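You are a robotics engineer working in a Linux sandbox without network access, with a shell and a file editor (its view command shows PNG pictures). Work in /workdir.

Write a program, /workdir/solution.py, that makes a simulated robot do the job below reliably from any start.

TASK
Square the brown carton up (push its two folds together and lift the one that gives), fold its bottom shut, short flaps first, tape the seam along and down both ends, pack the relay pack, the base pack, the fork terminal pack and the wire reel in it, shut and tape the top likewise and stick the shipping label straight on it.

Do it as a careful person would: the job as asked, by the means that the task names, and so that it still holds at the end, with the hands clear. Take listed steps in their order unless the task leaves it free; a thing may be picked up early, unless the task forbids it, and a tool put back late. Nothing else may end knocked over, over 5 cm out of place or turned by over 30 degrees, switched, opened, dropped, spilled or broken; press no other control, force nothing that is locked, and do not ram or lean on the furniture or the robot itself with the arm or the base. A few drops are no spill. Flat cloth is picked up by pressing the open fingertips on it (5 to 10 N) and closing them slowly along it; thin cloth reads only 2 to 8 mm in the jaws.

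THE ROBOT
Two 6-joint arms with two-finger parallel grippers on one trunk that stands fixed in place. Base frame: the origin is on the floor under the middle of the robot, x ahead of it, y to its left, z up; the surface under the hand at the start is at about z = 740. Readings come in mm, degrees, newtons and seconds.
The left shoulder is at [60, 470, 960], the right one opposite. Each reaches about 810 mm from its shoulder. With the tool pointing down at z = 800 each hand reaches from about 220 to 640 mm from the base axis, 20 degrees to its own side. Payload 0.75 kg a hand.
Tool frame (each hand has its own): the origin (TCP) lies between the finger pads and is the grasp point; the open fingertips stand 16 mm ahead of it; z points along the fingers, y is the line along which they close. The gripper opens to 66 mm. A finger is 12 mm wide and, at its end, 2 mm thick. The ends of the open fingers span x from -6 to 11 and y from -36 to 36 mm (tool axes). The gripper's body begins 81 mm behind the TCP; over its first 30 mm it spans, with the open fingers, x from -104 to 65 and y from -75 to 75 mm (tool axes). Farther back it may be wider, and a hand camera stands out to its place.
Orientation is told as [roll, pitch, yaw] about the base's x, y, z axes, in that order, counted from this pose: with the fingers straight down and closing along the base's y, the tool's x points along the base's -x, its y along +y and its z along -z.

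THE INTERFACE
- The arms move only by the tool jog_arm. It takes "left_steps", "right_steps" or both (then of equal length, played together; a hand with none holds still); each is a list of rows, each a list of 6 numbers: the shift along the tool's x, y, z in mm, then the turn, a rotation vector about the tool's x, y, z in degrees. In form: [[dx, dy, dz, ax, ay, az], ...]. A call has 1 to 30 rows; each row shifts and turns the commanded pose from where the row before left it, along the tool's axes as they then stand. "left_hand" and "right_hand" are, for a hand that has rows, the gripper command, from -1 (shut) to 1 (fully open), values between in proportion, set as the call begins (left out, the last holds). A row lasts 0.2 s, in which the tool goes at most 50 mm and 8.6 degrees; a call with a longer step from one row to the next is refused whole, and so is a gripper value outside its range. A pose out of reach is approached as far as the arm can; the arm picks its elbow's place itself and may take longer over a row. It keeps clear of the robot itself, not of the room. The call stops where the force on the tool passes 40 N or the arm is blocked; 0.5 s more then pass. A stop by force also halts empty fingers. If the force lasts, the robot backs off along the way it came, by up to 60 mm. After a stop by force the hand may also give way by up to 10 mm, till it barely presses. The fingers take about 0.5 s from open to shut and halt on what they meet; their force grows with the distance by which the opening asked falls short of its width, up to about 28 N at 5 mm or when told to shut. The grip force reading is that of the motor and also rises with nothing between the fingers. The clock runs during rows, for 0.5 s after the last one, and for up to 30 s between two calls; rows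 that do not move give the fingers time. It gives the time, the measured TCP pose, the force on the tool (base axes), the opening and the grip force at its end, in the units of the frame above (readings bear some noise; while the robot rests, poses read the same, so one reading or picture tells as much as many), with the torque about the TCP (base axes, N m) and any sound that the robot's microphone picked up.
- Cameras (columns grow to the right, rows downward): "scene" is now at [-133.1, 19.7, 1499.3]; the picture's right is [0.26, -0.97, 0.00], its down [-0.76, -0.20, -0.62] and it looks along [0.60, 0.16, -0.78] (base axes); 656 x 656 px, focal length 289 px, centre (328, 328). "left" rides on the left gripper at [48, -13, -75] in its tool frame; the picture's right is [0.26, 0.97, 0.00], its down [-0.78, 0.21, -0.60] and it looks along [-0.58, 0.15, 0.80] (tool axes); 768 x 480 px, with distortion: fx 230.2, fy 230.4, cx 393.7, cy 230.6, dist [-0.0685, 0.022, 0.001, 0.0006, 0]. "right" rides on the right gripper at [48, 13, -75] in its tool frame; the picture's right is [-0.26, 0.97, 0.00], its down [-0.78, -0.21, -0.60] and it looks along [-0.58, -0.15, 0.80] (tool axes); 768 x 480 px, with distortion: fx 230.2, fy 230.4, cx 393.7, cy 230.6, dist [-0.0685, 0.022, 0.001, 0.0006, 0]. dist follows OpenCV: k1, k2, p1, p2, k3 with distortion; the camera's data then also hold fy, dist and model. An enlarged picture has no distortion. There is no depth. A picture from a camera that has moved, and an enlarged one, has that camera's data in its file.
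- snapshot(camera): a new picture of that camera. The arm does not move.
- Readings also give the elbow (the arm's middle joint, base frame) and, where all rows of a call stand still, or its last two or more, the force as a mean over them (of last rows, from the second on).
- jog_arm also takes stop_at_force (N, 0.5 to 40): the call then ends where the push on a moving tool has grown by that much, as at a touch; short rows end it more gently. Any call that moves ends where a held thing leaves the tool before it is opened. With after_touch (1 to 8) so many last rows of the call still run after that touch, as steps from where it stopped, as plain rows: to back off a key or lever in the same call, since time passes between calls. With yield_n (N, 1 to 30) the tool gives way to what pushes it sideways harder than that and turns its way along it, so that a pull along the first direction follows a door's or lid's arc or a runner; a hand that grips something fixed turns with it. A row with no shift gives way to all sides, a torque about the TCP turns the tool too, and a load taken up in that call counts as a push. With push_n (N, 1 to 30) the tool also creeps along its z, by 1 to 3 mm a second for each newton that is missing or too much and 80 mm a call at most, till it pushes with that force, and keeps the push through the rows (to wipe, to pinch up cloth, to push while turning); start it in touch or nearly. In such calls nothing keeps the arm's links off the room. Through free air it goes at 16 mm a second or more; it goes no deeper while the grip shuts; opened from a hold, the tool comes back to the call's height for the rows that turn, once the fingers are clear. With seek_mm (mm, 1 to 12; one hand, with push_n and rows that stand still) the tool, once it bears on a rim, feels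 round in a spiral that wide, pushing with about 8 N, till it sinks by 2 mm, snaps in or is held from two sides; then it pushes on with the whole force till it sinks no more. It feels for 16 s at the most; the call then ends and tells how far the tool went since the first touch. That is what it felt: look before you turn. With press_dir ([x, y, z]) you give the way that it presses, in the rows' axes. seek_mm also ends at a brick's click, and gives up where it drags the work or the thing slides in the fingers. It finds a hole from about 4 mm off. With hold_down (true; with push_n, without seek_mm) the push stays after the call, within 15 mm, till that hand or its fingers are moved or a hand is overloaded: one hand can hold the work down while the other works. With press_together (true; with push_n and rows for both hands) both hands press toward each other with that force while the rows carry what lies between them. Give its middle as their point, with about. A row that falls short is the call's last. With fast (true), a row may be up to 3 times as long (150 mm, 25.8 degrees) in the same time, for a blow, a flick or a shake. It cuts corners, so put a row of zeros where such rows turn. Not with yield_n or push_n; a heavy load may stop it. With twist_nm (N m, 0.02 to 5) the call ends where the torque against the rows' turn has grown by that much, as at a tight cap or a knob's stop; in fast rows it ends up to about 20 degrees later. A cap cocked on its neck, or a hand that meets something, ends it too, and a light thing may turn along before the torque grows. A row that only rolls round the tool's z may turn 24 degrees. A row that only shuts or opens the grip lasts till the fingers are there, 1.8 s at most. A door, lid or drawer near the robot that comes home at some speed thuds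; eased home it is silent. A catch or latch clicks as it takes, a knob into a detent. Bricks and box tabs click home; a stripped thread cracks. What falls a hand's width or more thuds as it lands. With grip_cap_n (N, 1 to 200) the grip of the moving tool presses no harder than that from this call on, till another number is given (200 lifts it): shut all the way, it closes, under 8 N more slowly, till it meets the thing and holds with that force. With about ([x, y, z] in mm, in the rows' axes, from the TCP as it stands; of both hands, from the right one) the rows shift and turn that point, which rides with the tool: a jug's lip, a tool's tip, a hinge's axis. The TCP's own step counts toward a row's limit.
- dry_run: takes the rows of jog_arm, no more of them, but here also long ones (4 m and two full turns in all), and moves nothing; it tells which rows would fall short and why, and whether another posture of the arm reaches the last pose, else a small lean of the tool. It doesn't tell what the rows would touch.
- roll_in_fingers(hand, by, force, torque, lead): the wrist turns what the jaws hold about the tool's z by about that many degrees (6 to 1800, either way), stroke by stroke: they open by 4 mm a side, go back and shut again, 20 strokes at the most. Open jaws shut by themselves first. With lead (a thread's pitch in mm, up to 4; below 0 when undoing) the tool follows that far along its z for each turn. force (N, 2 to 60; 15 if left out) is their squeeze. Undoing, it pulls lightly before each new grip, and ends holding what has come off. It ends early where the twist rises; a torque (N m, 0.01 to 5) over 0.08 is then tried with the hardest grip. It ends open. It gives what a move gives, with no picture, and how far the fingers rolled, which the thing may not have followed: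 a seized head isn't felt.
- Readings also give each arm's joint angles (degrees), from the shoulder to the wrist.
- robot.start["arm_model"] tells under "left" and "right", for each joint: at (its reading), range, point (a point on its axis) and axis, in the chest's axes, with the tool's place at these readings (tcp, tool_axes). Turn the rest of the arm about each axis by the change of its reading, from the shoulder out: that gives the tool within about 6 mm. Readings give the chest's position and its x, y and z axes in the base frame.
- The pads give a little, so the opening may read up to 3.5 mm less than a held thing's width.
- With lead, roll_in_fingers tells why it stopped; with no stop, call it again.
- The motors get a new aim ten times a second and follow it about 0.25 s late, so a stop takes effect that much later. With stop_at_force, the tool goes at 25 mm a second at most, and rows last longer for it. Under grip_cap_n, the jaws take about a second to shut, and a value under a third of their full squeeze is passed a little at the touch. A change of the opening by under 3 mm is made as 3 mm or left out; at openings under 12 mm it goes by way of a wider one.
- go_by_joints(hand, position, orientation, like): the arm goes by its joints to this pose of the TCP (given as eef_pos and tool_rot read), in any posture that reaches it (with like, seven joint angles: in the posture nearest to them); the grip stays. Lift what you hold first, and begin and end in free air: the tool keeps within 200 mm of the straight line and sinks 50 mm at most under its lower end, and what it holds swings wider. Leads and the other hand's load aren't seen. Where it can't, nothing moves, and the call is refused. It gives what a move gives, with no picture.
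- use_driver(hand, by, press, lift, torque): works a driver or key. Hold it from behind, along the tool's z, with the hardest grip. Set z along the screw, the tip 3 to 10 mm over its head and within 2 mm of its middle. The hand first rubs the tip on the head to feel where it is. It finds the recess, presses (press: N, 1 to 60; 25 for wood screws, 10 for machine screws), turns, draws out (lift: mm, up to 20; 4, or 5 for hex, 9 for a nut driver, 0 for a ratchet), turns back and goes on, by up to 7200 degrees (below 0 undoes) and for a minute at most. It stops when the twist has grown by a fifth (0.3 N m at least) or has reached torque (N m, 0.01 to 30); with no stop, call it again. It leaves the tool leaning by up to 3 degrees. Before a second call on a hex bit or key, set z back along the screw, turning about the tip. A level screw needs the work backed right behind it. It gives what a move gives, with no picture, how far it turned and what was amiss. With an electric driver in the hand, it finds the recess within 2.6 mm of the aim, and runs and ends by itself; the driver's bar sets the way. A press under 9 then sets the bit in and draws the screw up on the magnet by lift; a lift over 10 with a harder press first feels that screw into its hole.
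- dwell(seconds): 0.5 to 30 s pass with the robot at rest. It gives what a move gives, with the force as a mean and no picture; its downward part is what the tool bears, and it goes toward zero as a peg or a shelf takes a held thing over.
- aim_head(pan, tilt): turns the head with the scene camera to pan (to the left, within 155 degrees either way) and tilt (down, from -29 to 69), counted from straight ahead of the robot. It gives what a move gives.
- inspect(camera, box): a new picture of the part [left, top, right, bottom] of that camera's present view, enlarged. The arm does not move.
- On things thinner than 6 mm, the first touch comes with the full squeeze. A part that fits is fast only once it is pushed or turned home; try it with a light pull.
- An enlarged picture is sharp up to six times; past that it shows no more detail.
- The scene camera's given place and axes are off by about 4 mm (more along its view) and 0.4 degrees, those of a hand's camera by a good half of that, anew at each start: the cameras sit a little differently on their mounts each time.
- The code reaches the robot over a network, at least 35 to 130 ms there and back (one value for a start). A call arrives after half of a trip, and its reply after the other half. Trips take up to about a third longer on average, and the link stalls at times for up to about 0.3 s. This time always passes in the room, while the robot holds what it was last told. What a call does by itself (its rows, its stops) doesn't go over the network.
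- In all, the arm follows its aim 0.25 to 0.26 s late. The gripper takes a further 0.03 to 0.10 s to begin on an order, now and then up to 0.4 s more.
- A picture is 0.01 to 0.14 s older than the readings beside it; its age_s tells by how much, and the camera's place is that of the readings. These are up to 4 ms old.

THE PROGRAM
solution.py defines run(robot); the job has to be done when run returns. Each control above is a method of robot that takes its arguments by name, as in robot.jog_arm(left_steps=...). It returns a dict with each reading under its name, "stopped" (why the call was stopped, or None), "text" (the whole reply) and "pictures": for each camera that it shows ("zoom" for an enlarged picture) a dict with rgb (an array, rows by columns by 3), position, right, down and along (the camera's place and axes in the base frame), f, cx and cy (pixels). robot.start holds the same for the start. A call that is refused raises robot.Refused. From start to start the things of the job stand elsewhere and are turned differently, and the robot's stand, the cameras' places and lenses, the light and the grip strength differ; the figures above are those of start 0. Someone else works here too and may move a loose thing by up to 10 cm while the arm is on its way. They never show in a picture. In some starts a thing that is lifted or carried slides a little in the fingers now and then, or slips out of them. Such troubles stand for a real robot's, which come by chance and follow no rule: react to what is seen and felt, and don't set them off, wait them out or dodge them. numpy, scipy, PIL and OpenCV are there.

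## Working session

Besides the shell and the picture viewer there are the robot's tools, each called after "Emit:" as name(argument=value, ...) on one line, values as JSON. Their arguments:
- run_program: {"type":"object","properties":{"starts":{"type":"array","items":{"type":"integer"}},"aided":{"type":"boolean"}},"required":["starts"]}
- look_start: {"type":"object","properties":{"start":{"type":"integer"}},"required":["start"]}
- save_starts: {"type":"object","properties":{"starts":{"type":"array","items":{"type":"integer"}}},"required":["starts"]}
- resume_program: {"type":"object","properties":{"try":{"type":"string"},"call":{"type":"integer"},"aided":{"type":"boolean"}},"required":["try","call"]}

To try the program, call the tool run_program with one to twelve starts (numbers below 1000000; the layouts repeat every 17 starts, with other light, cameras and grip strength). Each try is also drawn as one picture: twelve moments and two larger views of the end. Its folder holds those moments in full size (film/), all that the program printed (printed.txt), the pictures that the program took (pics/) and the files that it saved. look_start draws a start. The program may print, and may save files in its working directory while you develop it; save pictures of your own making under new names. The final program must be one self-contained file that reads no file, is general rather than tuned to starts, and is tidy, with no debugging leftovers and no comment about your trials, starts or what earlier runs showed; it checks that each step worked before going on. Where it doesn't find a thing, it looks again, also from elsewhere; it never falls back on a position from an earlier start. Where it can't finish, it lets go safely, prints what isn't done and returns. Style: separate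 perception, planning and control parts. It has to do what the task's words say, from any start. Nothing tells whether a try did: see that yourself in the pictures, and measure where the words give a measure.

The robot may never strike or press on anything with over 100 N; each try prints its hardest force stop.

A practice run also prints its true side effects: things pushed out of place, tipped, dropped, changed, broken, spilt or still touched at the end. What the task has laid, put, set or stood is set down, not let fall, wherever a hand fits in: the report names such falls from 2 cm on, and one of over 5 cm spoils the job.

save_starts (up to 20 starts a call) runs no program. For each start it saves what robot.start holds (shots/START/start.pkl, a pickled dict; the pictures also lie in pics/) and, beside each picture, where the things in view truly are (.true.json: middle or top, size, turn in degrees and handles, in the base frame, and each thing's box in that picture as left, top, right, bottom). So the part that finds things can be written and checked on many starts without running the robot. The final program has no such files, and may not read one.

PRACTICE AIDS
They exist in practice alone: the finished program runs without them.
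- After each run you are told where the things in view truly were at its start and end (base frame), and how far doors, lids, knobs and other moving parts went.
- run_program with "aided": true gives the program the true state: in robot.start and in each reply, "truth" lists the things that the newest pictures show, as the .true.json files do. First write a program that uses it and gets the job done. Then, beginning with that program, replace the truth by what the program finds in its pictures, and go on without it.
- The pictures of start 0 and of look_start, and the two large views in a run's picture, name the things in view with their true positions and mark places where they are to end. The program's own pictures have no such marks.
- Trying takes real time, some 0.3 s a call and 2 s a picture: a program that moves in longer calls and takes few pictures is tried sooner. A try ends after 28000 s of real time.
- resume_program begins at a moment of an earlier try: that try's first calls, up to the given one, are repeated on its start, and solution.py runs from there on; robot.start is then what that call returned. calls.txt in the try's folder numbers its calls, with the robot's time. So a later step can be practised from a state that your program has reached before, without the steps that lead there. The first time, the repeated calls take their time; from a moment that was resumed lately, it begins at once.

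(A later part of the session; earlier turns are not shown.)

```bash
cd /workdir; cat src/44_carton*.py; cat src/48_places*.py
```

```text
# ----------------------------------------------------------------------------------------------
# Planning: handling the carton
# ----------------------------------------------------------------------------------------------

ROLLING_HEIGHT, SQUEEZE = 250, 8
HANDS_APART = -10
AJAR = 14


def steps(first, last, most):
    return np.linspace(first, last, max(1, math.ceil(abs(last - first) / most)) + 1)


def from_side(hand, position, slope, camera_side=-Z):
    """A hand that points from its own side toward the other, and down by a slope."""
    return pointing(position, (0, -SIDE[hand] * cos(slope), -sin(slope)), camera_side)


def dragging_touches(flat):
    """The hands on the flat carton, in its frame: both wherever the left one reaches it."""
    left = from_side("left", place(flat, (-30, 70, 9)), 64)
    if spare_reach("left", left) < 10:
        return {"right": from_side("right", (0, -75, 9), 75)}
    return {"right": from_side("right", (0, -190, 10), 75), "left": inverse(flat) @ left}


def dragging_paths(way):
    """Open fingertips press on the flat carton and pull against the table's friction."""
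    paths = {}
    for hand, touch in dragging_touches(way[0]).items():
        path = [way[0] @ shift(z=25) @ touch, Press(way[0] @ touch, -7 * Z)]
        for start, end in itertools.pairwise(pose @ touch for pose in way):
            travel = (end - start)[:3, 3]
            path += [Press(pose, 3.5 * travel / (length(travel) + 2) - 7 * Z) for pose in (start, end)]
        paths[hand] = path + [way[-1] @ shift(z=25) @ touch]
    return paths


def dragging_goal(flat, goal, obstacles):
    """One hand alone cannot steer the carton, so it only brings it to a roomy place within the other's reach."""
    if len(dragging_touches(flat)) == 2:
        return goal
    stops = [shift(*(goal - flat)[:3, 3] * (share, 0.5, 0)) @ flat for share in (0.5, 0.75, 1)]
    return max(stops, key=lambda stop: min(35, clearance([stop], FLAT_CLOUD, obstacles)))


def fold_point(rise, radius):
    """A point on the way of the fold that gives, in the lying carton's frame."""
    return np.array([0, -HALF_LENGTH - radius * cos(rise), CARD + radius * sin(rise)])


def pushing_folds(sleeve, rise, push, out=0, up=0):
    """Both hands with the narrow sides of their fingers against the folds.

    A flat carton only gives where the push passes from its upper layer to its lower one,
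    so the left fingers lean back a little from their fold while the right ones overhang theirs.
    """
    across, slope = sleeve[:3, 1], np.interp(rise, (25, 55), (77, 42))
    poses = {"left": from_side("left", (0, HALF_LENGTH + 7 + out, 9 * cos(slope) + up), slope),
             "right": from_side("right", fold_point(rise, 151) + (0, -7 - out, up - 8), 90, -Y)}
    forces = {"left": -0.8 * push * across - 3 * Z * (not up),
              "right": push * (across * cos(rise / 3) - Z * sin(rise / 3))}
    return {hand: Press(sleeve @ poses[hand], forces[hand]) for hand in SIDE}


def closing_in_paths(sleeve):
    return by_hand([pushing_folds(*sleeve, push, out, up)
                    for push, out, up in ((0, 18, 36), (0, 12, 5), (0, 9, 0), (0, 2, 0), (6, 0, 0))])


def lifting_paths(sleeve, first):
    return by_hand([pushing_folds(sleeve, rise, np.interp(rise, (AJAR, 30, 78), (14, 11, 3)))
                    for rise in steps(first, 78, 10)])


def astride_fold(sleeve, rise, radius=144):
    """The right hand with its fingers on either side of the lifted fold."""
    return sleeve @ from_side("right", fold_point(rise, radius), max(32, 15 + 0.4 * rise), -X)


def raising_path(sleeve, first, last):
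    """Near upright the hand bears down, so that the carton does not slide away."""
    return [Press(astride_fold(sleeve, rise), sleeve[:3, 1] * np.interp(rise, (40, 90), (4, 0))
                  - Z * np.interp(rise, (70, 88, 106, 120, 135), (0, 11, 11, 7, 4))) for rise in steps(first, last, 10)]


def squeezing(frame, half_gap, roll, slope, toe, force):
    """Both hands' open fingertips on opposite walls, rolled about the line between them and toed in on one tip."""
    half_gap += 30 * abs(sin(slope * abs(sin(roll)) - toe))
    return {hand: Press(frame @ shift(y=side * half_gap) @ rx(side * slope) @ ry(roll) @ rz(side * toe)
                        @ from_side(hand, (0, 0, 0), 0), -side * force * frame[:3, 1]) for hand, side in SIDE.items()}


def by_hand(stages):
    return {hand: [stage[hand] for stage in stages] for hand in stages[0]}


def part_of(paths, first, last=None):
    return {hand: path[first:last] for hand, path in paths.items()}


def rolling_paths(start, goal, half_gap, rolls, slope, toe=0):
    """The hands come in, squeeze the carton between them, roll it in the air, set it down and go off."""
    high = shift(z=TABLE + ROLLING_HEIGHT - goal[2, 3]) @ goal

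    def stage(frame, up, roll, slope, out=0, force=0):
        return squeezing(frame @ shift(z=up), half_gap + out, roll, slope, toe, force)

    coming = [stage(start, 90, rolls[0], slope, 25), stage(start, 0, rolls[0], slope, 14)]
    carrying = [(start, 0, rolls[0], slope), (start, 85, rolls[0], 0),
                *((high, 0, roll, 0) for roll in steps(*rolls, 45)),
                (goal, 25, rolls[1], 10), (goal, -3, rolls[1], 12)]
    rolling = [stage(*carrying[0]), *(stage(*place, force=SQUEEZE) for place in carrying)]
    going = [stage(goal, up, rolls[1], 12 + up / 8, out) for out, up in ((0, -3), (16, 3), (35, 90))]
    return by_hand(coming), by_hand(rolling), by_hand(going)


def standing_up_paths(sleeve, goal):
    """The lower fingertips bear on the middle of the short walls; the upper ones keep the carton from folding up."""
    start = sleeve.pose @ shift(*sleeve_middle(sleeve.rise)[:3, 3]) @ shift(z=27)
    return rolling_paths(start, goal.middle @ rz(90) @ shift(27), HALF_LENGTH + CARD + 1, (-90, 0), 13, 3)


def turning_over_paths(carton, goal):
    return rolling_paths(carton.middle @ shift(z=-24), goal.middle @ shift(z=24), HALF_WIDTH + CARD + 1, (-158, 22), 11)


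def short_flap_paths(rim):
    """Both hands push the short flaps in and sink astride the end walls, which bends the flaps far past level."""
    way = ((-52, 95), (-52, 56), (4, 42), (2, 10), (4, -32))
    hinge = HALF_LENGTH + CARD / 2
    return {hand: [rim @ from_side(hand, (side * (inward - hinge), -side * 16, up - SHORT_HINGE_DROP), 77)
                   for inward, up in way] for hand, side in SIDE.items()}


def short_flap_bend(rim, pose, opening):
    """How far a hand astride an end wall has its flap bent."""
    return 90 + bearing(rim[2, 3] - SHORT_HINGE_DROP + CARD - pose[2, 3], opening - CARD)


def long_flap_pinches(is_crosswise):
    """The hands in the frames of their long flaps. On a crosswise carton they keep to their own ends."""
    if is_crosswise:
        return {"left": pointing((-50, 0, 44), (0.55, 0, -1), -X), "right": pointing((50, 0, 44), (-0.1, 0, -1), X)}
    return dict.fromkeys(SIDE, pointing((0, 0, 44), -Z, -X))


def carrying_paths(carton, goal):
    """Each hand takes a long flap by its edge; they carry the carton to its goal, and bend the flaps as it asks."""
    is_crosswise = abs(yaw_of(carton.pose)) > 45
    pinches = long_flap_pinches(is_crosswise)
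    first, last = np.minimum([carton.long_flaps, goal.long_flaps], 0 if is_crosswise else HANDS_APART)

    def stage(spot, angles, up=0, back=0):
        rim = carton._replace(pose=on_table(*spot)).rim
        hinge = HALF_WIDTH + CARD / 2
        return {hand: rim @ shift(0, side * hinge, up) @ rx(side * angle) @ shift(z=back) @ pinches[hand]
                for (hand, side), angle in zip(SIDE.items(), angles)}

    start, end = spot_of(carton.pose), spot_of(goal.pose)
    carrying = [stage(spot, first, 16) for spot in np.linspace(start, end, 8) if length(end - start) > 1]
    bending = [stage(end, angles, -2) for angles in np.linspace(first, last, 6)]
    return by_hand([stage(start, first, back=55), stage(start, first), *carrying, *bending, stage(end, last, back=55)])


def on_long_flap(rim, hand, angle, radius, off, slope, camera_side=-Z):
    """A hand that stands off the outer face of its long flap, at a radius from the hinge."""
    inward, up = radius * sin(angle) - off * cos(angle), radius * cos(angle) + off * sin(angle)
    return rim @ from_side(hand, (0, SIDE[hand] * (HALF_WIDTH + CARD / 2 - inward), up), slope, camera_side)


def long_flap_paths(carton):
    """The right hand folds its flap against the left one as a prop, then clamps that edge while the left one folds."""
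    rim, across = carton.rim, carton.rim[:3, 1]
    is_creased = carton.long_flaps[0] > 30
    left_start, right_start = np.minimum(carton.long_flaps, (0, 35))
    prop = -10 if is_creased else 20
    left = functools.partial(on_long_flap, rim, "left")

    def right(angle, off=2):
        return on_long_flap(rim, "right", angle, 52 + angle / 15, off, 50 + angle / 5, -X) @ shift(y=-33)

    def push(angle):
        return CREASE_FORCE * cos(angle) * across

    def weight(angle):
        return -CREASE_FORCE * max(0, sin(angle)) * Z

    stages = [(left(left_start / 2, 95, 60 - left_start / 2, 25), right(right_start, 30) @ shift(z=-90)),
              (left(left_start / 2, prop + 10, 30 - left_start / 2, 25), right(right_start, 20)),
              (left(left_start, prop, 5, 25), right(right_start, 4))]
    stages += [(Press(left(min(0, left_start + 0.7 * (angle - right_start)), prop, 4, 25), -push(angle)),
                Press(right(angle), push(angle) + weight(angle))) for angle in steps(right_start, 90, 15)]
    clamp = Press(right(90), -8 * Z)
    stages += [(left(left_start / 2, radius, 25, 25), clamp) for radius in (prop, 62)]
    if not is_creased:
        stages += [(left(left_start / 2, 62, 6, 25), clamp)]
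        stages += [(Press(left(angle, 62 + angle / 10, 4 + angle / 12, 25 + angle / 9),
                          weight(angle) - push(0.8 * angle)),
                    Press(right(90), push(0.8 * angle) - 8 * Z)) for angle in steps(0, 88, 15)]
    return {hand: list(path) for hand, path in zip(SIDE, zip(*stages))}


def holding_path(rim):
    """The left hand follows its creased flap's edge down with its pads, and ends across the seam on both flaps."""
    def on_edge(angle, up):
        return on_long_flap(rim @ shift(-52), "left", 90, FLAP * sin(angle) + angle / 6, FLAP * cos(angle) + up,
                            27 - angle / 10)

    return [shift(*rim[:3, 0] * 30) @ on_edge(32, 22), on_edge(35, 16),
            *(Press(on_edge(angle, 10), -np.interp(angle, (40, 60, 80), (0, 2, 4)) * Z) for angle in range(40, 81, 10)),
            Press(on_edge(90, 12), -12 * Z)]


# ----------------------------------------------------------------------------------------------
# Planning: where on the table each piece of work is done
# ----------------------------------------------------------------------------------------------

ORIGIN = on_table(0, 0, 0)
CARTON_CLOUD = place(ORIGIN, box_cloud(2 * (np.array([HALF_LENGTH, HALF_WIDTH, HALF_HEIGHT]) + CARD)))


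def hand_poses(*paths_by_hand):
    return [(hand, pose) for paths in paths_by_hand for hand, path in paths.items() for pose in poses_along(path, 40)]


def swept(poses, below=math.inf):
    cloud = np.vstack([place(pose, hand_cloud(50)) for _, pose in poses])
    return cloud[cloud[:, 2] < TABLE + below]


def best_place(wish, leeway, clouds, obstacles, poses=(), reserved=()):
    """The place near a wished one where work that is planned about the origin has room and is in reach.

    The work may pass through `reserved` space, but the carton is not to be left standing in it.
    """
    cloud = np.unique(np.round(np.vstack(clouds) / 6), axis=0) * 6
    pairs = [(cloud, thing) for thing in obstacles] + [(CARTON_CLOUD, thing) for thing in reserved]
    least, best = math.inf, None
    for offset in sorted(block(*leeway), key=lambda offset: length(offset * (1.5, 1, 3))):
        cost, there = length(offset * (1.5, 1, 3)), on_table(*wish + offset, -TABLE)
        if cost > least:
            break
        cost += max([0, *(-spare_reach(hand, there @ pose) for hand, pose in poses)])
        for points, thing in pairs:
            cost += max(0, 22 - clearance([there], points, [thing])) ** 2 / 4 if cost < least else 0
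        if cost < least:
            least, best = cost, there @ ORIGIN
    return best


def squaring_place(bench, obstacles):
    lying = place(ORIGIN, np.vstack([lattice((-128, 128), (-262, 112), (8, 8)),
                                     lattice((-128, 128), (-245, 113), (70, 70))]))
    overbent = place(ORIGIN @ shift(y=HALF_LENGTH) @ rx(180 - WALL_OVERBEND), lattice((-126, 126), (0, 150), (0, 0)))
    coming, _, _ = standing_up_paths(Sleeve(ORIGIN, 82), Carton(ORIGIN, False, OPEN))
    hands = swept(hand_poses(closing_in_paths(Sleeve(ORIGIN, FLAT_RISE)), lifting_paths(ORIGIN, 40), coming), 100)
    return best_place((bench.near + 115, -10, 0), (range(-40, 21, 10), range(-80, 41, 10), [0]),
                      [lying, overbent, hands], obstacles)


def standing_place(bench, obstacles):
    """A place with room for the carton to be turned round."""
    turning = place(ORIGIN, drum(0, 0, math.hypot(HALF_LENGTH, HALF_WIDTH) + 4, (0, 35, 70), 36))
    return best_place((bench.near + 100, -20, -90), (range(-16, 17, 8), range(-30, 31, 10), [0]), [turning], obstacles)


def room_for_hand(pose):
    """Boxes around the half open fingers and the gripper's body."""
    return [Thing(pose @ shift(x, 0, z), size) for x, z, size in (
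        (2, -48, (32, 84, 48)), (0, -127, (50, 150, 79)), (-20, -151, (170, 44, 54)), (0, -250, (70, 70, 100)))]


def sealing_place(carton, bench, obstacles, label):
    carton = carton._replace(pose=ORIGIN)
    taping = hand_poses(*({"right": sum(stroke[:3], [])} for stroke in tape_strokes(carton.rim, GUN_HANGING).values()))
    folding = hand_poses(long_flap_paths(carton), {"left": holding_path(carton.rim)})
    gun = [place(pose @ inverse(GUN_HANGING), GUN_CLOUD) for _, pose in taping]
    clouds = [CARTON_CLOUD, swept(taping + folding), *gun]
    reserved = []
    if carton.is_upright:
        reserved = [box for pose in peeling_path(label)[1:3] for box in room_for_hand(pose)]
    else:
        clouds.append(swept(hand_poses(turning_over_paths(carton, carton)[0]), 100))
    return best_place((bench.near + 108, -55, -21), (range(-16, 17, 8), range(-90, 61, 10), (-5, 0, 5)),
                      clouds, obstacles, taping + folding, reserved)


def packing_place(bench, fixed, items):
    carton = Carton(ORIGIN, True, OPEN)
    reaching = hand_poses(*({"left": lowering_path(name, thing, carton)[1:]} for name, thing in items.items()))
    flaps = place(flap_room(carton).pose, box_cloud(flap_room(carton).size))
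    hands = swept(hand_poses(turning_over_paths(carton, carton)[2]), 100)
    over_items = [Thing(thing.pose @ shift(z=130), (130, 150, 100)) for thing in items.values()]
    return best_place((bench.near + 108, 0, 0), (range(-16, 17, 8), range(-50, 41, 10), [0]),
                      [CARTON_CLOUD, flaps, hands], fixed + list(items.values()) + over_items, reaching)
```

```bash
cd /workdir; cat src/35_finding*.py; cat src/55_eyes*.py; cat src/90_run*.py; cat dev/cf.py
```

```text
# ----------------------------------------------------------------------------------------------
# Perception: the things of the job
# ----------------------------------------------------------------------------------------------

Thing = namedtuple("Thing", "pose size")
Sleeve = namedtuple("Sleeve", "pose rise")
Bench = namedtuple("Bench", "near far left")
WIDE_REACHES = (50, 30, 20, 12, 8, 5)


def require(fit, what, seen=0.45, agreement=0.8):
    if fit.seen < seen or fit.agreement < agreement:
        raise Setback(f"the {what} is not seen as expected")
    return fit.values


def blobs(mask, least_area):
    contours, _ = cv2.findContours(np.uint8(mask), cv2.RETR_EXTERNAL, cv2.CHAIN_APPROX_SIMPLE)
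    return [hull for hull in map(cv2.convexHull, contours) if cv2.contourArea(hull) >= least_area]


def filled(evidence):
    """Counts what a coloured rim encloses, such as a printed label, as part of the thing."""
    mask = np.zeros(evidence.shape, np.uint8)
    for hull in blobs(evidence > 0.5, 20):
        cv2.fillConvexPoly(mask, hull, 1)
    return np.where(cv2.erode(mask, np.ones((3, 3))) > 0, np.float32(1), evidence)


def without(view, evidence, bodies):
    """The evidence with what belongs to other known bodies struck out."""
    mask = cv2.dilate(silhouette(view.pixels(bodies), evidence.shape), np.ones((9, 9)))
    return np.minimum(evidence, 1 - mask)


def find_bench(view, known):
    """The table's near and left edges, and the foot of the leaflet, which stands below its brown drawings."""
    xs, ys = np.arange(180, 420, 2), np.arange(-500, 600, 2)
    grey = sample(view.colours["grey"], view.pixels(block(xs, ys, (TABLE,))).reshape(len(xs), -1, 2))
    near = np.argmin(np.cumsum(grey[:, ys < 200].mean(1) - 0.42)[xs < 320])
    strip = grey[near + 3:near + 22, ys >= 0].mean(0)
    drawings = without(view, view.evidence("card", "orange"), known) > 0.5
    feet = [view.points(hull[:, 0], TABLE + 22) for hull in blobs(drawings, 100)]
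    feet = [foot[:, 0].min() for foot in feet if foot[:, 0].min() > xs[near] + 340 and abs(foot[:, 1].mean()) < 480]
    return Bench(xs[near], min(feet, default=xs[near] + 390), 2 * np.argmax(np.cumsum(strip - 0.6)))


def spot_item(view, item, known):
    """The rough place of an item in a view of the whole table."""
    evidence = without(view, filled(view.evidence(item.colour, hiding=())), known)
    shape = shape_of(drum(0, 0, item.size[1] / 2, (6, item.size[2])))
    score, spot = slide_to_match(view, np.maximum(evidence, -0.1), shape, (430, 50, 0), 420)
    if score < 3:
        raise Setback(f"nothing {item.colour} is in view")
    return on_table(*spot)


def items_before(view, item, rough):
    """The pixels of other items that lie no farther from the camera than this one."""
    mask, middle = np.zeros(view.rgb.shape[:2], np.uint8), place(rough, item.size[2] / 2 * Z)
    for colour in (other.colour for other in ITEMS.values() if other != item):
        for hull in blobs(view.colours[colour] > 0.5, 20):
            other = view.points(hull[:, 0], middle[2]).mean(0)
            if length(other - view.camera[:3, 3]) < length(middle - view.camera[:3, 3]) + 15:
                cv2.fillConvexPoly(mask, hull, 1)
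    return mask > 0


def fit_item(view, item, rough, carton=None):
    """An item's place in a close view, with its size as it lies. Other items or a carton's near end may hide some."""
    floor = rough[2, 3] - TABLE
    evidence = view.evidence(item.colour, hiding=() if item.is_round or carton else ("dark",))
    shown = ~items_before(view, item, rough)
    if carton:
        shown &= silhouette(view.pixels(carton.bodies()[6:8]), evidence.shape) == 0
    if item.is_round:
        ringed = evidence - cv2.blur(evidence, (45, 45)) + 2 * cv2.blur(view.colours["dark"], (45, 45)) * (evidence > 0)
        spot = best_match(view, evidence + ringed, REEL_DISC + floor * Z, [(*rough[:2, 3], 0)], 30)
        x, y, _ = require(fit_on_table(view, evidence * shown, REEL_DISC + floor * Z, spot), "reel", 0.45, 0.6)
        return Thing(on_table(x, y, 0, floor), item.size)
    evidence, fits = filled(evidence) * shown, {}
    spots = [spot_of(rough) + (0, 0, turn) for turn in ([0] if carton else range(0, 180, 15))]
    for size in (item.size, *(tuple(np.take(item.size, order)) for order in ((0, 2, 1), (1, 2, 0)))):
        shape = box_shape(*size) + floor * Z
        fits[size] = fit_on_table(view, evidence, shape, best_match(view, evidence, shape, spots, 40))
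    size = max(fits, key=lambda size: fits[size].agreement + (0.3 if carton else 0.1) * (size == item.size))
    return Thing(on_table(*require(fits[size], f"{item.colour} pack", 0.2, 0.7), floor), size)


def is_same_place(item, pose, other, slack):
    turn = 0 if item.is_round else wrap(yaw_of(pose) - yaw_of(other), 180)
    return length(pose[:3, 3] - other[:3, 3]) < slack and abs(turn) < slack + 2


def colour_share(view, colour, points):
    return float(sample(view.colours[colour], view.pixels(points)[None]).mean())


def share_in_carton(view, item, carton):
    """How much of the carton's mouth shows an item's colour."""
    mouth = place(carton.rim, block(range(-60, HALF_LENGTH, 2), range(4 - HALF_WIDTH, HALF_WIDTH - 4, 2), (0,)))
    return colour_share(view, item.colour, mouth)


def spot_feeder(view):
    behind_base = silhouette(view.pixels(shape_of(block((330, 900), (-900, 700), (TABLE,)))), view.rgb.shape[:2])
    return on_table(*best_match(view, view.colours["slate"] * behind_base - 0.25, FEEDER, [(560, 80, 0)], 220))


def label_evidence(view):
    return cv2.morphologyEx(view.evidence("white", hiding=()), cv2.MORPH_CLOSE, np.ones((7, 7)))


def fit_fed_label(view, rough):
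    """The label on its feeder; its x points from the overhanging end to the other."""
    spots = [(*rough[:2, 3], yaw) for yaw in range(-40, 41, 10)]
    feeder = best_match(view, view.colours["slate"] - 0.25, FEEDER, spots, 50)
    return on_table(*require(fit_on_table(view, label_evidence(view), FED_LABEL, feeder), "label", agreement=0.7))


def spot_gun(view):
    spots = [(480, -550, yaw) for yaw in range(-180, 180, 15)]
    return on_table(*best_match(view, view.evidence("red", "orange"), GUN + GUN_HEIGHT * Z, spots, 300), GUN_HEIGHT)


def fit_lying_gun(view, rough):
    evidence, shape = view.evidence("red", "orange"), GUN + GUN_HEIGHT * Z
    spot = best_match(view, evidence, shape, [(*rough[:2, 3], yaw_of(rough) + a) for a in (-12, 0, 12)], 30)
    return on_table(*require(fit_on_table(view, evidence, shape, spot), "tape gun", 0.3, 0.6), GUN_HEIGHT)


def fit_held_gun(view, rough):
    layer = Layer(view.evidence("red", "orange"),
                  lambda values: view.pixels(place(rough @ shift(-50) @ from_step(values) @ shift(50), GUN_WITH_TAPE)))
    fit = fit_outlines([layer], np.zeros(6), (8, 3, 10, 6, 8, 2), (120, 80, *WIDE_REACHES))
    return rough @ shift(-50) @ from_step(require(fit, "tape gun in the hand", 0.35, 0.6)) @ shift(50)


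def spot_sleeve(view, near_edge):
    """The rough place of the lying carton and the rise of its short walls."""
    evidence = np.minimum(view.evidence("card", hiding=()), card_evidence(view, near_edge))
    matches = [(*slide_to_match(view, evidence, sleeve_shape(rise), (400, -120, yaw), 300), rise)
               for rise in (FLAT_RISE, 30, 60, 90) for yaw in range(-60, 61, 12)]
    _, spot, rise = max(matches, key=lambda match: match[0])
    return Sleeve(on_table(*spot), rise)


def fit_sleeve(view, rough, near_edge):
    layer = Layer(card_evidence(view, near_edge),
                  lambda values: view.pixels(place(on_table(*values[:3]), sleeve_shape(values[3]))))
    _, spot = slide_to_match(view, layer.evidence, sleeve_shape(rough.rise), spot_of(rough.pose), 40)
    fit = fit_outlines([layer], (*spot, rough.rise), (30, 30, 20, 1 + abs(rough.rise) / 3), WIDE_REACHES)
    *spot, rise = require(fit, "lying carton", 0.3, 0.7)
    return Sleeve(on_table(*spot), rise)


def has_given(view, sleeve):
    """Whether the lifted fold has opened the carton, rather than tilted it as a whole."""
    tilt = (sleeve.rise - FLAT_RISE) * HALF_WIDTH / (HALF_WIDTH + HALF_LENGTH)
    shapes = sleeve_shape(sleeve.rise), place(shift(y=HALF_LENGTH) @ rx(-tilt) @ shift(y=-HALF_LENGTH), FLAT_CARTON)
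    evidence = view.evidence("card", hiding=MAY_HIDE_CARD)
    opened, tilted = (fit_on_table(view, evidence, shape, spot_of(sleeve.pose)) for shape in shapes)
    return opened.agreement > tilted.agreement


def spot_carton(view, carton, near_edge):
    evidence = np.minimum(view.evidence("card", hiding=()), card_evidence(view, near_edge))
    shape = carton._replace(pose=np.eye(4)).bodies()
    spots = [spot_of(carton.pose) + (0, 0, turn) for turn in range(-48, 49, 12)]
    return carton._replace(pose=on_table(*best_match(view, evidence, shape, spots, 200)))


def fit_carton(view, rough, near_edge):
    """The standing carton's place, and the angles of those flaps that show in its outline."""
    def fitted(values):
        return Carton(on_table(*values[:3]), rough.is_upright, tuple(values[4:]))

    def fit_from(guess):
        _, spot = slide_to_match(view, layer.evidence, guess._replace(pose=np.eye(4)).bodies(), spot_of(guess.pose), 30)
        spread = (20, 20, 15, 3, *(2 if angle > 70 else 15 for angle in guess.flaps))
        return fit_outlines([layer], (*spot, 90, *guess.flaps), spread, WIDE_REACHES)

    layer = Layer(card_evidence(view, near_edge), lambda values: view.pixels(fitted(values).bodies(values[3])))
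    fit = fit_from(rough)
    if fit.agreement < 0.8:
        others = [fit_from(rough.with_long_flaps(*angles))
                  for angles in ((-40, -40), (0, 0), (0, 54), (54, 0), (54, 54), (90, 90))]
        fit = max([fit, *others], key=lambda other: other.agreement + 0.06 * (other is fit))
    return fitted(require(fit, "carton", 0.25, 0.7))


def tape_gaps(view, carton):
    """The number of places on the seam and the near end that are no yellower than the card beside them."""
    def yellowness(x, ys, z):
        red, _, blue = np.median(sample(view.rgb, view.pixels(place(carton.rim, block((x,), ys, (z,))))[None])[0], 0)
        return math.log((red + 3) / (blue + 3))

    places = [(x, CARD / 2) for x in range(-102, 103, 12)] + [(-HALF_LENGTH - CARD, z) for z in (-12, -24, -36)]
    return sum(yellowness(x, range(-14, 15), z) - yellowness(x, np.r_[-55:-36, 36:55], z) < 0.2 for x, z in places)


def fit_stuck_label(view, carton):
    """The label's pose on the carton's top."""
    top = place(carton.rim, box_shape(2 * HALF_LENGTH, 2 * HALF_WIDTH, CARD / 2))
    evidence = label_evidence(view) * silhouette(view.pixels(top), view.rgb.shape[:2])
    height = top[..., 2].max() - TABLE
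    spot = best_match(view, evidence, LABEL + height * Z, [spot_of(carton.pose)], 60)
    return on_table(*require(fit_on_table(view, evidence, LABEL + height * Z, spot), "stuck label", 0.4, 0.7), height)


class Eyes:
    """Takes the pictures in which things are found, and looks again from elsewhere where one is missed."""

    WHOLE_TABLE = block((200, 760), (-820, 520), (TABLE,))

    def __init__(self, robot):
        self.robot = robot
        self.near_edge = 0

    def overview(self):
        return self.robot.look("scene", self.WHOLE_TABLE)

    def close_up(self, pose, shape, margin, camera="scene"):
        points = place(pose, np.reshape(shape, (-1, 3)))
        return self.robot.look(camera, points[:, None] + block((-margin, margin), (-margin, margin), (0,)))

    def find(self, fit, spot, expected):
        """Fits a thing where it is expected, else where it is spotted, at last with the head turned."""
        def look():
            if expected is not None:
                with contextlib.suppress(Setback):
                    return fit(expected)
            return fit(spot(self.overview()))

        with contextlib.suppress(Setback):
            return look()
        with self.robot.head_turned():
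            return look()

    def item_near(self, name, carton, pose, camera="scene"):
        around = carton if carton and carton.holds(pose) else None
        return fit_item(self.close_up(pose, 20 * Z, 85, camera), ITEMS[name], pose, around)

    def item(self, name, gun, carton=None, expected=None):
        known = shape_of(*place(gun, GUN), *(carton.bodies() if carton else ()))
        return self.find(functools.partial(self.item_near, name, carton),
                         lambda view: spot_item(view, ITEMS[name], known), expected)

    def is_item_at(self, name, carton, pose, hand):
        """A hand over an item may hide it from the scene camera, but then sees it with its own."""
        for camera, slack in (("scene", 3), (hand, 12)):
            with contextlib.suppress(Setback):
                if is_same_place(ITEMS[name], self.item_near(name, carton, pose, camera).pose, pose, slack):
                    return True
        return False

    def fed_label(self, expected=None):
        return self.find(lambda pose: fit_fed_label(self.close_up(pose, FEEDER, 55), pose), spot_feeder, expected)

    def lying_gun(self, expected=None):
        return self.find(lambda pose: fit_lying_gun(self.close_up(pose, GUN, 50), pose), spot_gun, expected)

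    def sleeve(self, expected=None):
        def fit(rough):
            return fit_sleeve(self.close_up(rough.pose, sleeve_shape(rough.rise), 60), rough, self.near_edge)

        return self.find(fit, lambda view: spot_sleeve(view, self.near_edge), expected)

    def bench(self, sleeve):
        bench = find_bench(self.overview(), place(sleeve.pose, FLAT_CARTON))
        self.near_edge = bench.near
        return bench

    def view_of(self, carton):
        return self.close_up(np.eye(4), carton.bodies(), 60)

    def carton(self, expected):
        return self.find(lambda rough: fit_carton(self.view_of(rough), rough, self.near_edge),
                         lambda view: spot_carton(view, expected, self.near_edge), expected)

    def is_label_fed(self, label):
        spots = place(label, block(range(0, 50, 2), range(-30, 31, 2), (FEEDER_HEIGHT,)))
        return colour_share(self.close_up(label, FEEDER, 55), "white", spots) > 0.4


def run(robot):
    job = Job(robot)
    remaining = job.steps()
    while remaining:
        name, step, attempts = remaining[0]
        try:
            job.persist(step, attempts)
        except Setback as setback:
            print(f"Stopped while {name}: {setback}. Not done: {', '.join(entry[0] for entry in remaining)}.")
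            break
        remaining.pop(0)
    job.back_off()
"""carton fits at sealing: agreement of all long-flap hypotheses against the truth"""
from d import *
import re,glob,sys
from multiprocessing import Pool
jobs=[]
for f in sorted(glob.glob('/workdir/runs/11[89]_*/log.txt')):
    L=open(f).read().split('\n');step=0
    for i,l in enumerate(L):
        if l.startswith('== '): step=int(l.split()[-1])
        if l.startswith('   fit carton') and step in (7,8,17,18,19):
            v=[float(x) for x in re.search(r'\[(.*)\]',l)[1].split()]
            if min(v[5],v[7])>30 or max(v[5],v[7])>70: jobs.append((f.split('/')[-2],int(L[i-1].split()[0]),step,v,L[i-1].split()[3]))
def one(j):
    run,n,step,v,where=j;P=pickle.load(open(f'/workdir/runs/{run}/v/{n:04d}.pkl','rb'))
    view=View(dict(P[0],rgb=np.array(Image.open(f'/workdir/runs/{run}/v/{n:04d}.png'))),P[1],P[2])
    e='top' if step>10 else 'bottom';T=[P[3][f'brown carton {s} {e} flap']['now'] for s in ('back','front')]
    ck=sorted(glob.glob(f'/workdir/runs/{run}/ck_*.pkl'))[-1];near=pickle.load(open(ck,'rb'))[0].bench.near
    rough=Carton(on_table(*v[:3]),step>10,tuple(v[4:]));ev=card_evidence(view,near)
    fitted=lambda x:Carton(on_table(*x[:3]),rough.is_upright,tuple(x[4:]))
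    layer=Layer(ev,lambda x:view.pixels(fitted(x).bodies(x[3])));o=[]
    for a in ((90,90),(54,54),(54,90),(90,54),(54,0),(90,0),(0,54)):
        g=rough.with_long_flaps(*a);_,spot=slide_to_match(view,ev,g._replace(pose=np.eye(4)).bodies(),spot_of(g.pose),30)
        F=fit_outlines([layer],(*spot,90,*g.flaps),(20,20,15,3,*(2 if x>70 else 15 for x in g.flaps)),WIDE_REACHES);o.append((F.values[5],F.values[7],F.seen,F.agreement))
    return run,n,step,where,T,v,o
if __name__=='__main__':
    print(len(jobs));pickle.dump(Pool(2).map(one,jobs),open('/tmp/cf.pkl','wb'))
```

```bash
cd /workdir; cat src/50_control*.py; cat src/20_models*.py
```

```text
# ----------------------------------------------------------------------------------------------
# Control
# ----------------------------------------------------------------------------------------------

FRICTION_LAG = np.array([0.2, 0.22, 0.17, 0.12, 0.11, 0.28])
LAG_PER_TORQUE = 0.067
SAG_PER_TORQUE = np.array([0, 0.161, 0.148, 0.39, 0.43, 0])
JOINT_YIELD = np.degrees(1 / np.array([60, 250, 220, 25, 37, 12]))
PARKED = np.array([-8.0, -25, 105, 0, 85, 0])
HEAD_PAN, HEAD_TILT = -8, 54
FAST, BRISK, SLOW, CREEP = 35, 18, 8, 4


class Arm:
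    """What is known of one arm: where it is meant to be, what it was told, and how its readings err."""

    def __init__(self, hand, reading):
        self.hand = hand
        self.offset = np.zeros(6)
        self.trim = np.zeros(6)
        self.contact = np.zeros(3)
        self.load = (0, np.zeros(3))
        self.taken_at = None
        self.update(reading)
        self.adopt_reading()

    def update(self, reading):
        turn = Rotation.from_euler("xyz", reading[f"{self.hand}_tool_rot"], degrees=True).as_matrix()
        self.tcp = make_pose(reading[f"{self.hand}_eef_pos"], turn) @ ry(180)
        self.read_joints = np.delete(reading[f"{self.hand}_joint angles"], 2)
        self.opening = reading[f"{self.hand}_opening"]

    def adopt_reading(self):
        self.goal, self.force, self.sent, self.fallen_short = self.joints, np.zeros(3), self.tcp, 0

    def unload(self):
        self.contact, self.load, self.taken_at = np.zeros(3), (0, np.zeros(3)), None

    @property
    def is_holding(self):
        return self.taken_at is not None

    @property
    def joints(self):
        return self.read_joints + self.offset

    @property
    def pose(self):
        return hand_pose(self.hand, self.joints)

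    @property
    def aim(self):
        return hand_pose(self.hand, self.goal)

    def free_aim(self):
        """The aim, moved along the force to where the hand was held up."""
        way = self.force / max(length(self.force), 1e-9)
        return shift(*way * (way @ (place(self.pose, self.contact) - place(self.aim, self.contact)))) @ self.aim

    def shortfall(self):
        return length(place(self.pose, self.contact) - place(self.free_aim(), self.contact))

    def command(self, joints, force, direction):
        """The TCP pose to ask for, so that the soft joints get to their angles and press with a force."""
        give = JOINT_YIELD * (lever_arms(self.hand, joints, self.contact) @ force
                              + lever_arms(self.hand, joints, self.load[1]) @ Z * self.load[0])
        weight = weight_torques(self.hand, joints)
        lag = (FRICTION_LAG + LAG_PER_TORQUE * np.abs(weight)) * direction
        asked = joints - self.offset + self.trim + give + lag - SAG_PER_TORQUE * weight
        return hand_pose(self.hand, asked) @ inverse(TIPS_FROM_TCP)

    def commands(self, track, start):
        """The TCP poses for a track of joint angles and forces, ending at rest."""
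        poses, direction = [], np.zeros(6)
        for joints, force in track:
            direction = np.clip(direction + (joints - start) / 0.12, -1, 1)
            poses.append(self.command(joints, force, direction))
            start = joints
        return poses + [poses[-1], self.command(*track[-1], 0)]


class Robot:
    """Moves the hands to true poses and takes pictures with true camera poses."""

    def __init__(self, link):
        self.link = link
        self.arms = {hand: Arm(hand, link.start) for hand in SIDE}
        self.lenses = {}
        self.mounts = {}

    def call(self, tool, **arguments):
        reply = getattr(self.link, tool)(**arguments)
        if "left_eef_pos" in reply:
            for arm in self.arms.values():
                arm.update(reply)
        return reply

    def wait(self, seconds):
        self.call("dwell", seconds=seconds)

    def start_cameras(self):
        self.call("aim_head", pan=HEAD_PAN, tilt=HEAD_TILT)
        for name in ("scene", "left", "right"):
            picture = self.call("snapshot", camera=name)["pictures"][name]
            carrier = self.arms[name].tcp @ TIPS_FROM_TCP if name in SIDE else np.eye(4)
            self.mounts[name] = inverse(carrier) @ camera_pose(picture)
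            self.lenses[name] = View(picture, camera_pose(picture))
        self.lenses["scene"].cast = self.lenses["scene"].table_colours()

    def adopt_calibration(self, mounts, offsets, sightings):
        self.mounts = mounts
        for hand, arm in self.arms.items():
            arm.offset, arm.goal = arm.offset + offsets[hand], arm.goal + offsets[hand]
            self.lenses[hand].cast = np.median([view.table_colours() for name, _, view in sightings if name == hand], 0)

    def aim_head(self, pan, tilt):
        lens = self.lenses["scene"]
        correction = inverse(lens.camera) @ self.mounts["scene"]
        self.call("aim_head", pan=pan, tilt=tilt)
        lens.camera = camera_pose(self.call("snapshot", camera="scene")["pictures"]["scene"])
        self.mounts["scene"] = lens.camera @ correction

    @contextlib.contextmanager
    def head_turned(self):
        self.aim_head(HEAD_PAN + 10, HEAD_TILT + 10)
        try:
            yield
        finally:
            self.aim_head(HEAD_PAN, HEAD_TILT)

    def look(self, name, points):
        """An enlarged view, by one camera, of the region that some points span."""
        camera = (self.arms[name].pose if name in SIDE else np.eye(4)) @ self.mounts[name]
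        lens = self.lenses[name]
        pixels = lens.pixels(np.reshape(points, (-1, 3)), camera)
        size = np.array(lens.rgb.shape[1::-1])
        low = np.clip(pixels.min(0), 0, size - 60)
        high = np.clip(pixels.max(0), low + 60, size)
        reply = self.call("inspect", camera=name, box=[int(edge) for edge in (*low, *high)])
        return View(reply["pictures"]["zoom"], camera, lens.cast)

    def follow(self, tracks, grip=None, starts=None, **options):
        """Plays tracks of equal length and returns what was heard on the way."""
        poses = {hand: self.arms[hand].commands(track, starts[hand] if starts else self.arms[hand].goal)
                 for hand, track in tracks.items()}
        for hand, width in (grip or {}).items():
            options[f"{hand}_hand"] = width / 33 - 1
            if width:
                self.arms[hand].unload()
        heard = ""
        while any(poses.values()):
            poses = split_long_rows({hand: [self.arms[hand].sent, *path] for hand, path in poses.items()})
            rows = {f"{hand}_steps": [step_between(*pair).tolist() for pair in itertools.pairwise(path[:31])]
                    for hand, path in poses.items()}
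            reply = self.call("jog_arm", **rows, **options)
            short = re.search(r"out of reach.*?row (\d+)", reply["text"])
            played = int(short[1]) if short else 30
            for hand, path in poses.items():
                self.arms[hand].sent = path[:played + 1][-1]
            played = min(played, self.check_reply(reply, tracks))
            poses = {hand: path[played + 1:] for hand, path in poses.items()}
            heard += "".join(line for line in reply["text"].splitlines() if line.startswith("heard"))
        for hand, track in tracks.items():
            self.arms[hand].goal, self.arms[hand].force = track[-1]
        return heard

    def check_reply(self, reply, moved):
        """How many rows were played. Card that slides out of open fingers stops a call too, but does no harm."""
        stop = reply["stopped"] or ""
        slid_out = re.search(r"row (\d+).*held thing left", stop)
        if slid_out and not any(self.arms[hand].is_holding for hand in moved):
            for arm in self.arms.values():
                arm.sent = arm.tcp
            return int(slid_out[1]) - 1
        shortfalls = re.findall(r"(left|right) hand out of.*?short by ([\d.]+) mm and ([\d.]+)", reply["text"])
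        for hand, *shortfall in shortfalls:
            self.arms[hand].fallen_short += max(map(float, shortfall))
        if stop or any(self.arms[hand].fallen_short > 8 for hand in moved):
            for hand in SIDE if stop else moved:
                self.arms[hand].adopt_reading()
                if slid_out:
                    self.arms[hand].unload()
            if not stop:
                raise OutOfReach("a hand did not get along its way")
            raise Setback("something slipped from the fingers" if slid_out else "a hand was stopped on its way")
        return 30

    def move(self, paths, speed=BRISK, grip=None):
        """Moves hands together in straight lines through their waypoints, by `speed` mm a row."""
        starts = {hand: (self.arms[hand].goal, self.arms[hand].force) for hand in paths}
        return self.follow(straight_tracks(starts, paths, speed), grip)

    def sweep(self, hand, joints):
        """Takes a loaded hand gently to another posture, with its point of contact on a straight line."""
        arm = self.arms[hand]
        try:
            self.follow(sweeping_track(hand, arm.goal, joints, arm.contact))
        except OutOfReach:
            for between, _ in sweeping_track(hand, arm.goal, joints, arm.contact)[hand][3:-3:4]:
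                with contextlib.suppress(OutOfReach):
                    self.swing(hand, [between], splits=0)
            self.swing(hand, [joints])
        if np.abs(arm.joints - arm.goal).max() > 40:
            arm.adopt_reading()
            raise Setback(f"the {hand} wrist did not turn as planned")

    def leave(self, paths, speed=BRISK, grip=None):
        """Moves hands off what they pressed on, dropping the trim that the load called for."""
        for hand in paths:
            self.arms[hand].trim = np.zeros(6)
        self.move(paths, speed, grip)

    def swing(self, hand, route, splits=2):
        """Moves a hand through sets of joint angles, in smaller steps where a step is refused."""
        arm = self.arms[hand]
        for joints in route:
            arm.trim, arm.force = np.zeros(6), np.zeros(3)
            tcp = arm.command(joints, arm.force, 0)
            turn = Rotation.from_matrix((tcp @ ry(180))[:3, :3]).as_euler("xyz", degrees=True)
            try:
                reply = self.call("go_by_joints", hand=hand, position=tcp[:3, 3].tolist(), orientation=turn.tolist(),
                                  like=np.insert(joints - arm.offset, 2, 0).tolist())
            except self.link.Refused as refusal:
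                if not splits:
                    raise OutOfReach(f"the {hand} arm cannot take up its posture") from refusal
                self.swing(hand, [(arm.goal + joints) / 2, joints], splits - 1)
            else:
                arm.goal, arm.sent, arm.fallen_short = joints, tcp, 0
                self.check_reply(reply, [hand])

    def settle(self, *hands, tolerance=1.5):
        """Trims away what hands have fallen short by, but not along the way in which they press."""
        for _ in range(4):
            arms = [arm for arm in map(self.arms.get, hands) if arm.shortfall() > tolerance]
            if not arms:
                return
            for arm in arms:
                wanted = nearest_posture(arm.hand, arm.free_aim(), arm.goal)
                arm.trim = np.clip(arm.trim + 0.7 * (wanted - arm.joints), -4, 4)
            self.follow({arm.hand: [(arm.goal, arm.force)] for arm in arms},
                        starts={arm.hand: arm.joints for arm in arms})

    def feel_down(self, hand, height):
        """Lowers the fingertips by small steps onto something, and tells how far above its height they read."""
        arm = self.arms[hand]
        for above in range(4, -21, -4):
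            self.move({hand: [shift(z=height + above - arm.aim[2, 3]) @ arm.aim]}, SLOW)
            if arm.pose[2, 3] - arm.aim[2, 3] > 3.5:
                return arm.pose[2, 3] - height
        raise Setback(f"the {hand} hand feels nothing under it")

    def grip(self, widths, squeeze=200):
        tracks = {hand: [(self.arms[hand].goal, self.arms[hand].force)] * (2 if squeeze > 30 else 7)
                  for hand in widths}
        self.follow(tracks, widths, grip_cap_n=squeeze)

    def take(self, hand, what, width, squeeze=200, tolerance=8):
        self.grip({hand: 0}, squeeze)
        if abs(self.arms[hand].opening - width) > tolerance:
            raise Setback(f"the {what} is not between the fingers")
        self.arms[hand].taken_at = self.arms[hand].goal

    def approach(self, paths, above):
        """Swings hands to over the start of their paths, in postures that suit the whole of them."""
        for hand, path in paths.items():
            joints = best_posture(hand, [raised(pose_of(path[0]), above), *path])
            self.swing(hand, route_between(hand, self.arms[hand].goal, joints, above))

    def lift(self, hands, above, speed=BRISK):
        self.move({hand: [raised(self.arms[hand].aim, above)] for hand in hands}, speed)

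    def park(self, *hands):
        """Swings raised hands out of the scene camera's way."""
        for hand in hands or SIDE:
            if length(self.arms[hand].goal - PARKED) > 12:
                self.swing(hand, route_by_parking(self.arms[hand].goal, PARKED))

    def put_back(self, hand):
        """Takes what a hand holds over the carton's height and sets it down where it was taken from."""
        arm = self.arms[hand]
        taken = hand_pose(hand, arm.taken_at)
        if not is_near(arm.aim, shift(z=arm.aim[2, 3] - taken[2, 3]) @ taken, 10, 10):
            clear = TABLE + OVER_FLAPS + length(arm.contact) / 4
            with contextlib.suppress(OutOfReach):
                self.leave({hand: [shift(z=max(1, clear - place(arm.aim, arm.contact)[2])) @ arm.aim]})
            self.sweep(hand, nearest_posture(hand, shift(z=OVER_FLAPS - 15) @ taken, arm.taken_at))
            self.move({hand: [shift(z=110) @ taken]})
        self.move({hand: [shift(z=2) @ taken]}, SLOW)
        arm.unload()
        self.move({hand: [shift(z=-2) @ taken]}, SLOW)
        self.grip({hand: min(66, arm.opening + 34)})
        self.move({hand: [taken @ shift(z=-45)]})

    def let_go(self, above):
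        """Puts back what is held, draws the hands off and parks them, as far as each of these can be done."""
        for hand, arm in self.arms.items():
            for _ in range(2):
                with contextlib.suppress(Setback):
                    if arm.is_holding:
                        self.put_back(hand)
        for hand, arm in self.arms.items():
            for back, up in ((25, 10), (0, 30), (50, 0)):
                with contextlib.suppress(Setback):
                    if lowest_point(arm.aim) < above and not arm.is_holding:
                        self.grip({hand: min(66, arm.opening + 20)})
                        clear = shift(z=up) @ arm.aim @ shift(z=-back)
                        self.leave({hand: [clear, raised(clear, above)]})
                    self.park(hand)
                    break


# ----------------------------------------------------------------------------------------------
# What the things look like
# ----------------------------------------------------------------------------------------------

TABLE = 740
HALF_LENGTH, HALF_WIDTH, HALF_HEIGHT, FLAP, CARD = 110, 75, 50.7, 75, 3
SHORT_HINGE_DROP = 3.5
CREASE_SECONDS, CREASE_FORCE, CREASE_SHARE = 18, 3, 0.6
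WALL_OVERBEND, FLAP_SPREAD = 137, -75
CREASED = 90 * CREASE_SHARE
OPEN, SHUT = (0, 0, 0, 0), (90, 90, 90, 90)


def on_table(x, y, yaw, height=0):
    return shift(x, y, TABLE + height) @ rz(yaw)


def spot_of(pose):
    return np.array([*pose[:2, 3], yaw_of(pose)])


def carton_shape(corner=90, upper=OPEN, lower=OPEN):
    """Walls and flaps about the carton's middle. Flap angles, inward, are for the +x, +y, -x and -y sides."""
    across = HALF_WIDTH * np.array([cos(corner), sin(corner), 0])
    bodies = []
    for index in range(4):
        is_long = index % 2
        half = HALF_LENGTH if is_long else HALF_WIDTH
        wall = rz(180 * (index // 2)) @ (shift(*across) @ rz(90) if is_long
                                         else shift(HALF_LENGTH) @ rz(corner - 90)) @ shift(CARD / 2)
        faces = (-CARD / 2, CARD / 2)
        hinge = HALF_HEIGHT - (0 if is_long else SHORT_HINGE_DROP)
        flap = block(faces, (2.3 - half, half - 2.3), (0, FLAP + 0.5))
        bodies.append(place(wall, block(faces, (-half - 1, half + 1), (-hinge, hinge))))
        bodies.append(place(wall @ shift(z=hinge) @ ry(-upper[index]), flap))
        bodies.append(place(wall @ rx(180) @ shift(z=hinge) @ ry(-lower[index]), flap))
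    return np.array(bodies)


class Carton(namedtuple("Carton", "pose is_upright flaps")):
    """A squared carton that stands on its open top flaps, or upright on its bottom; `flaps` are the upper ones."""

    @property
    def middle(self):
        return self.pose @ shift(z=HALF_HEIGHT + (CARD / 2 if self.is_upright else FLAP + 0.5))

    @property
    def rim(self):
        """The frame at the height of the long flaps' hinges."""
        return self.middle @ shift(z=HALF_HEIGHT)

    @property
    def short_flaps(self):
        return self.flaps[::2]

    @property
    def long_flaps(self):
        return self.flaps[1::2]

    def with_short_flaps(self, far, near):
        return self._replace(flaps=(far, self.flaps[1], near, self.flaps[3]))

    def with_long_flaps(self, left, right):
        return self._replace(flaps=(self.flaps[0], left, self.flaps[2], right))

    def local(self, pose):
        return place(inverse(self.pose), pose[:3, 3])

    def holds(self, pose):
        return bool((np.abs(self.local(pose)[:2]) < (HALF_LENGTH, HALF_WIDTH)).all())

    def bodies(self, corner=90):
        cards = place(self.middle, carton_shape(corner, self.flaps, SHUT if self.is_upright else OPEN))
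        inside = box_shape(2 * HALF_LENGTH - 10, 2 * HALF_WIDTH, self.local(self.rim)[2] - 10)
        return np.vstack([cards, place(self.pose, inside)])


def sleeve_middle(rise):
    """The middle of a lying carton, from the middle of its lowest wall; its z points to the bottom flaps."""
    return make_pose((0, -HALF_WIDTH * cos(rise), CARD + HALF_WIDTH * sin(rise)), np.column_stack([-Y, Z, -X]))


def sleeve_shape(rise):
    """The carton lying on a long wall, with its short walls risen from the flat by an angle."""
    return place(sleeve_middle(rise), carton_shape(rise))


MAY_HIDE_CARD = ("dark", "blue", "green", "red")
FLAT_RISE = 2
FLAT_CARTON = sleeve_shape(FLAT_RISE)

Item = namedtuple("Item", "colour size is_round")
ITEMS = {"relay pack": Item("blue", (90, 50, 38), False),
         "base pack": Item("green", (82, 52, 34), False),
         "fork terminal pack": Item("red", (66, 46, 30), False),
         "wire reel": Item("yellow", (56, 56, 36), True)}


def box_shape(long, wide, high):
    return shape_of(block((-long / 2, long / 2), (-wide / 2, wide / 2), (0, high)))


REEL_DISC = shape_of(drum(0, 0, 19.2, (36,)))
LABEL_LENGTH, LABEL_WIDTH, FEEDER_HEIGHT = 114, 76, 75
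LABEL = box_shape(LABEL_LENGTH, LABEL_WIDTH, 0.2)
FED_LABEL = LABEL + FEEDER_HEIGHT * Z
FEEDER = box_shape(118, 120, FEEDER_HEIGHT) + 26 * X

GUN_HEIGHT = 29
GUN_HANDLE = np.vstack([block((-154.5, -26), (-23, -8), (-13, 13)), block((-151, -29), (-26.5, -4.5), (-13, 13)),
                        block((-151, -29), (-23, -8), (-17, 17))])
GUN = shape_of(GUN_HANDLE, drum(34, 10.5, 52.2, (-25, 25), 32))
ROLLER, ROLLER_RADIUS = np.array([141.5, -50.5, 0]), 12
GUN_WITH_TAPE = shape_of(*GUN, np.vstack([drum(*ROLLER[:2], ROLLER_RADIUS, (-24, 24), 12),
                                          block((75,), (35,), (-24, 24))]))

HAND_BODY = np.vstack([block((-6, 11), (-36, 36), (0,)), block((-25, 25), (-75, 75), (-97, -127)),
                       block((-104,), (-22, 22), (-106, -151)), block((65,), (-20, 20), (-97,)),
                       block((-35, 35), (-35, 35), (-250,))])
```

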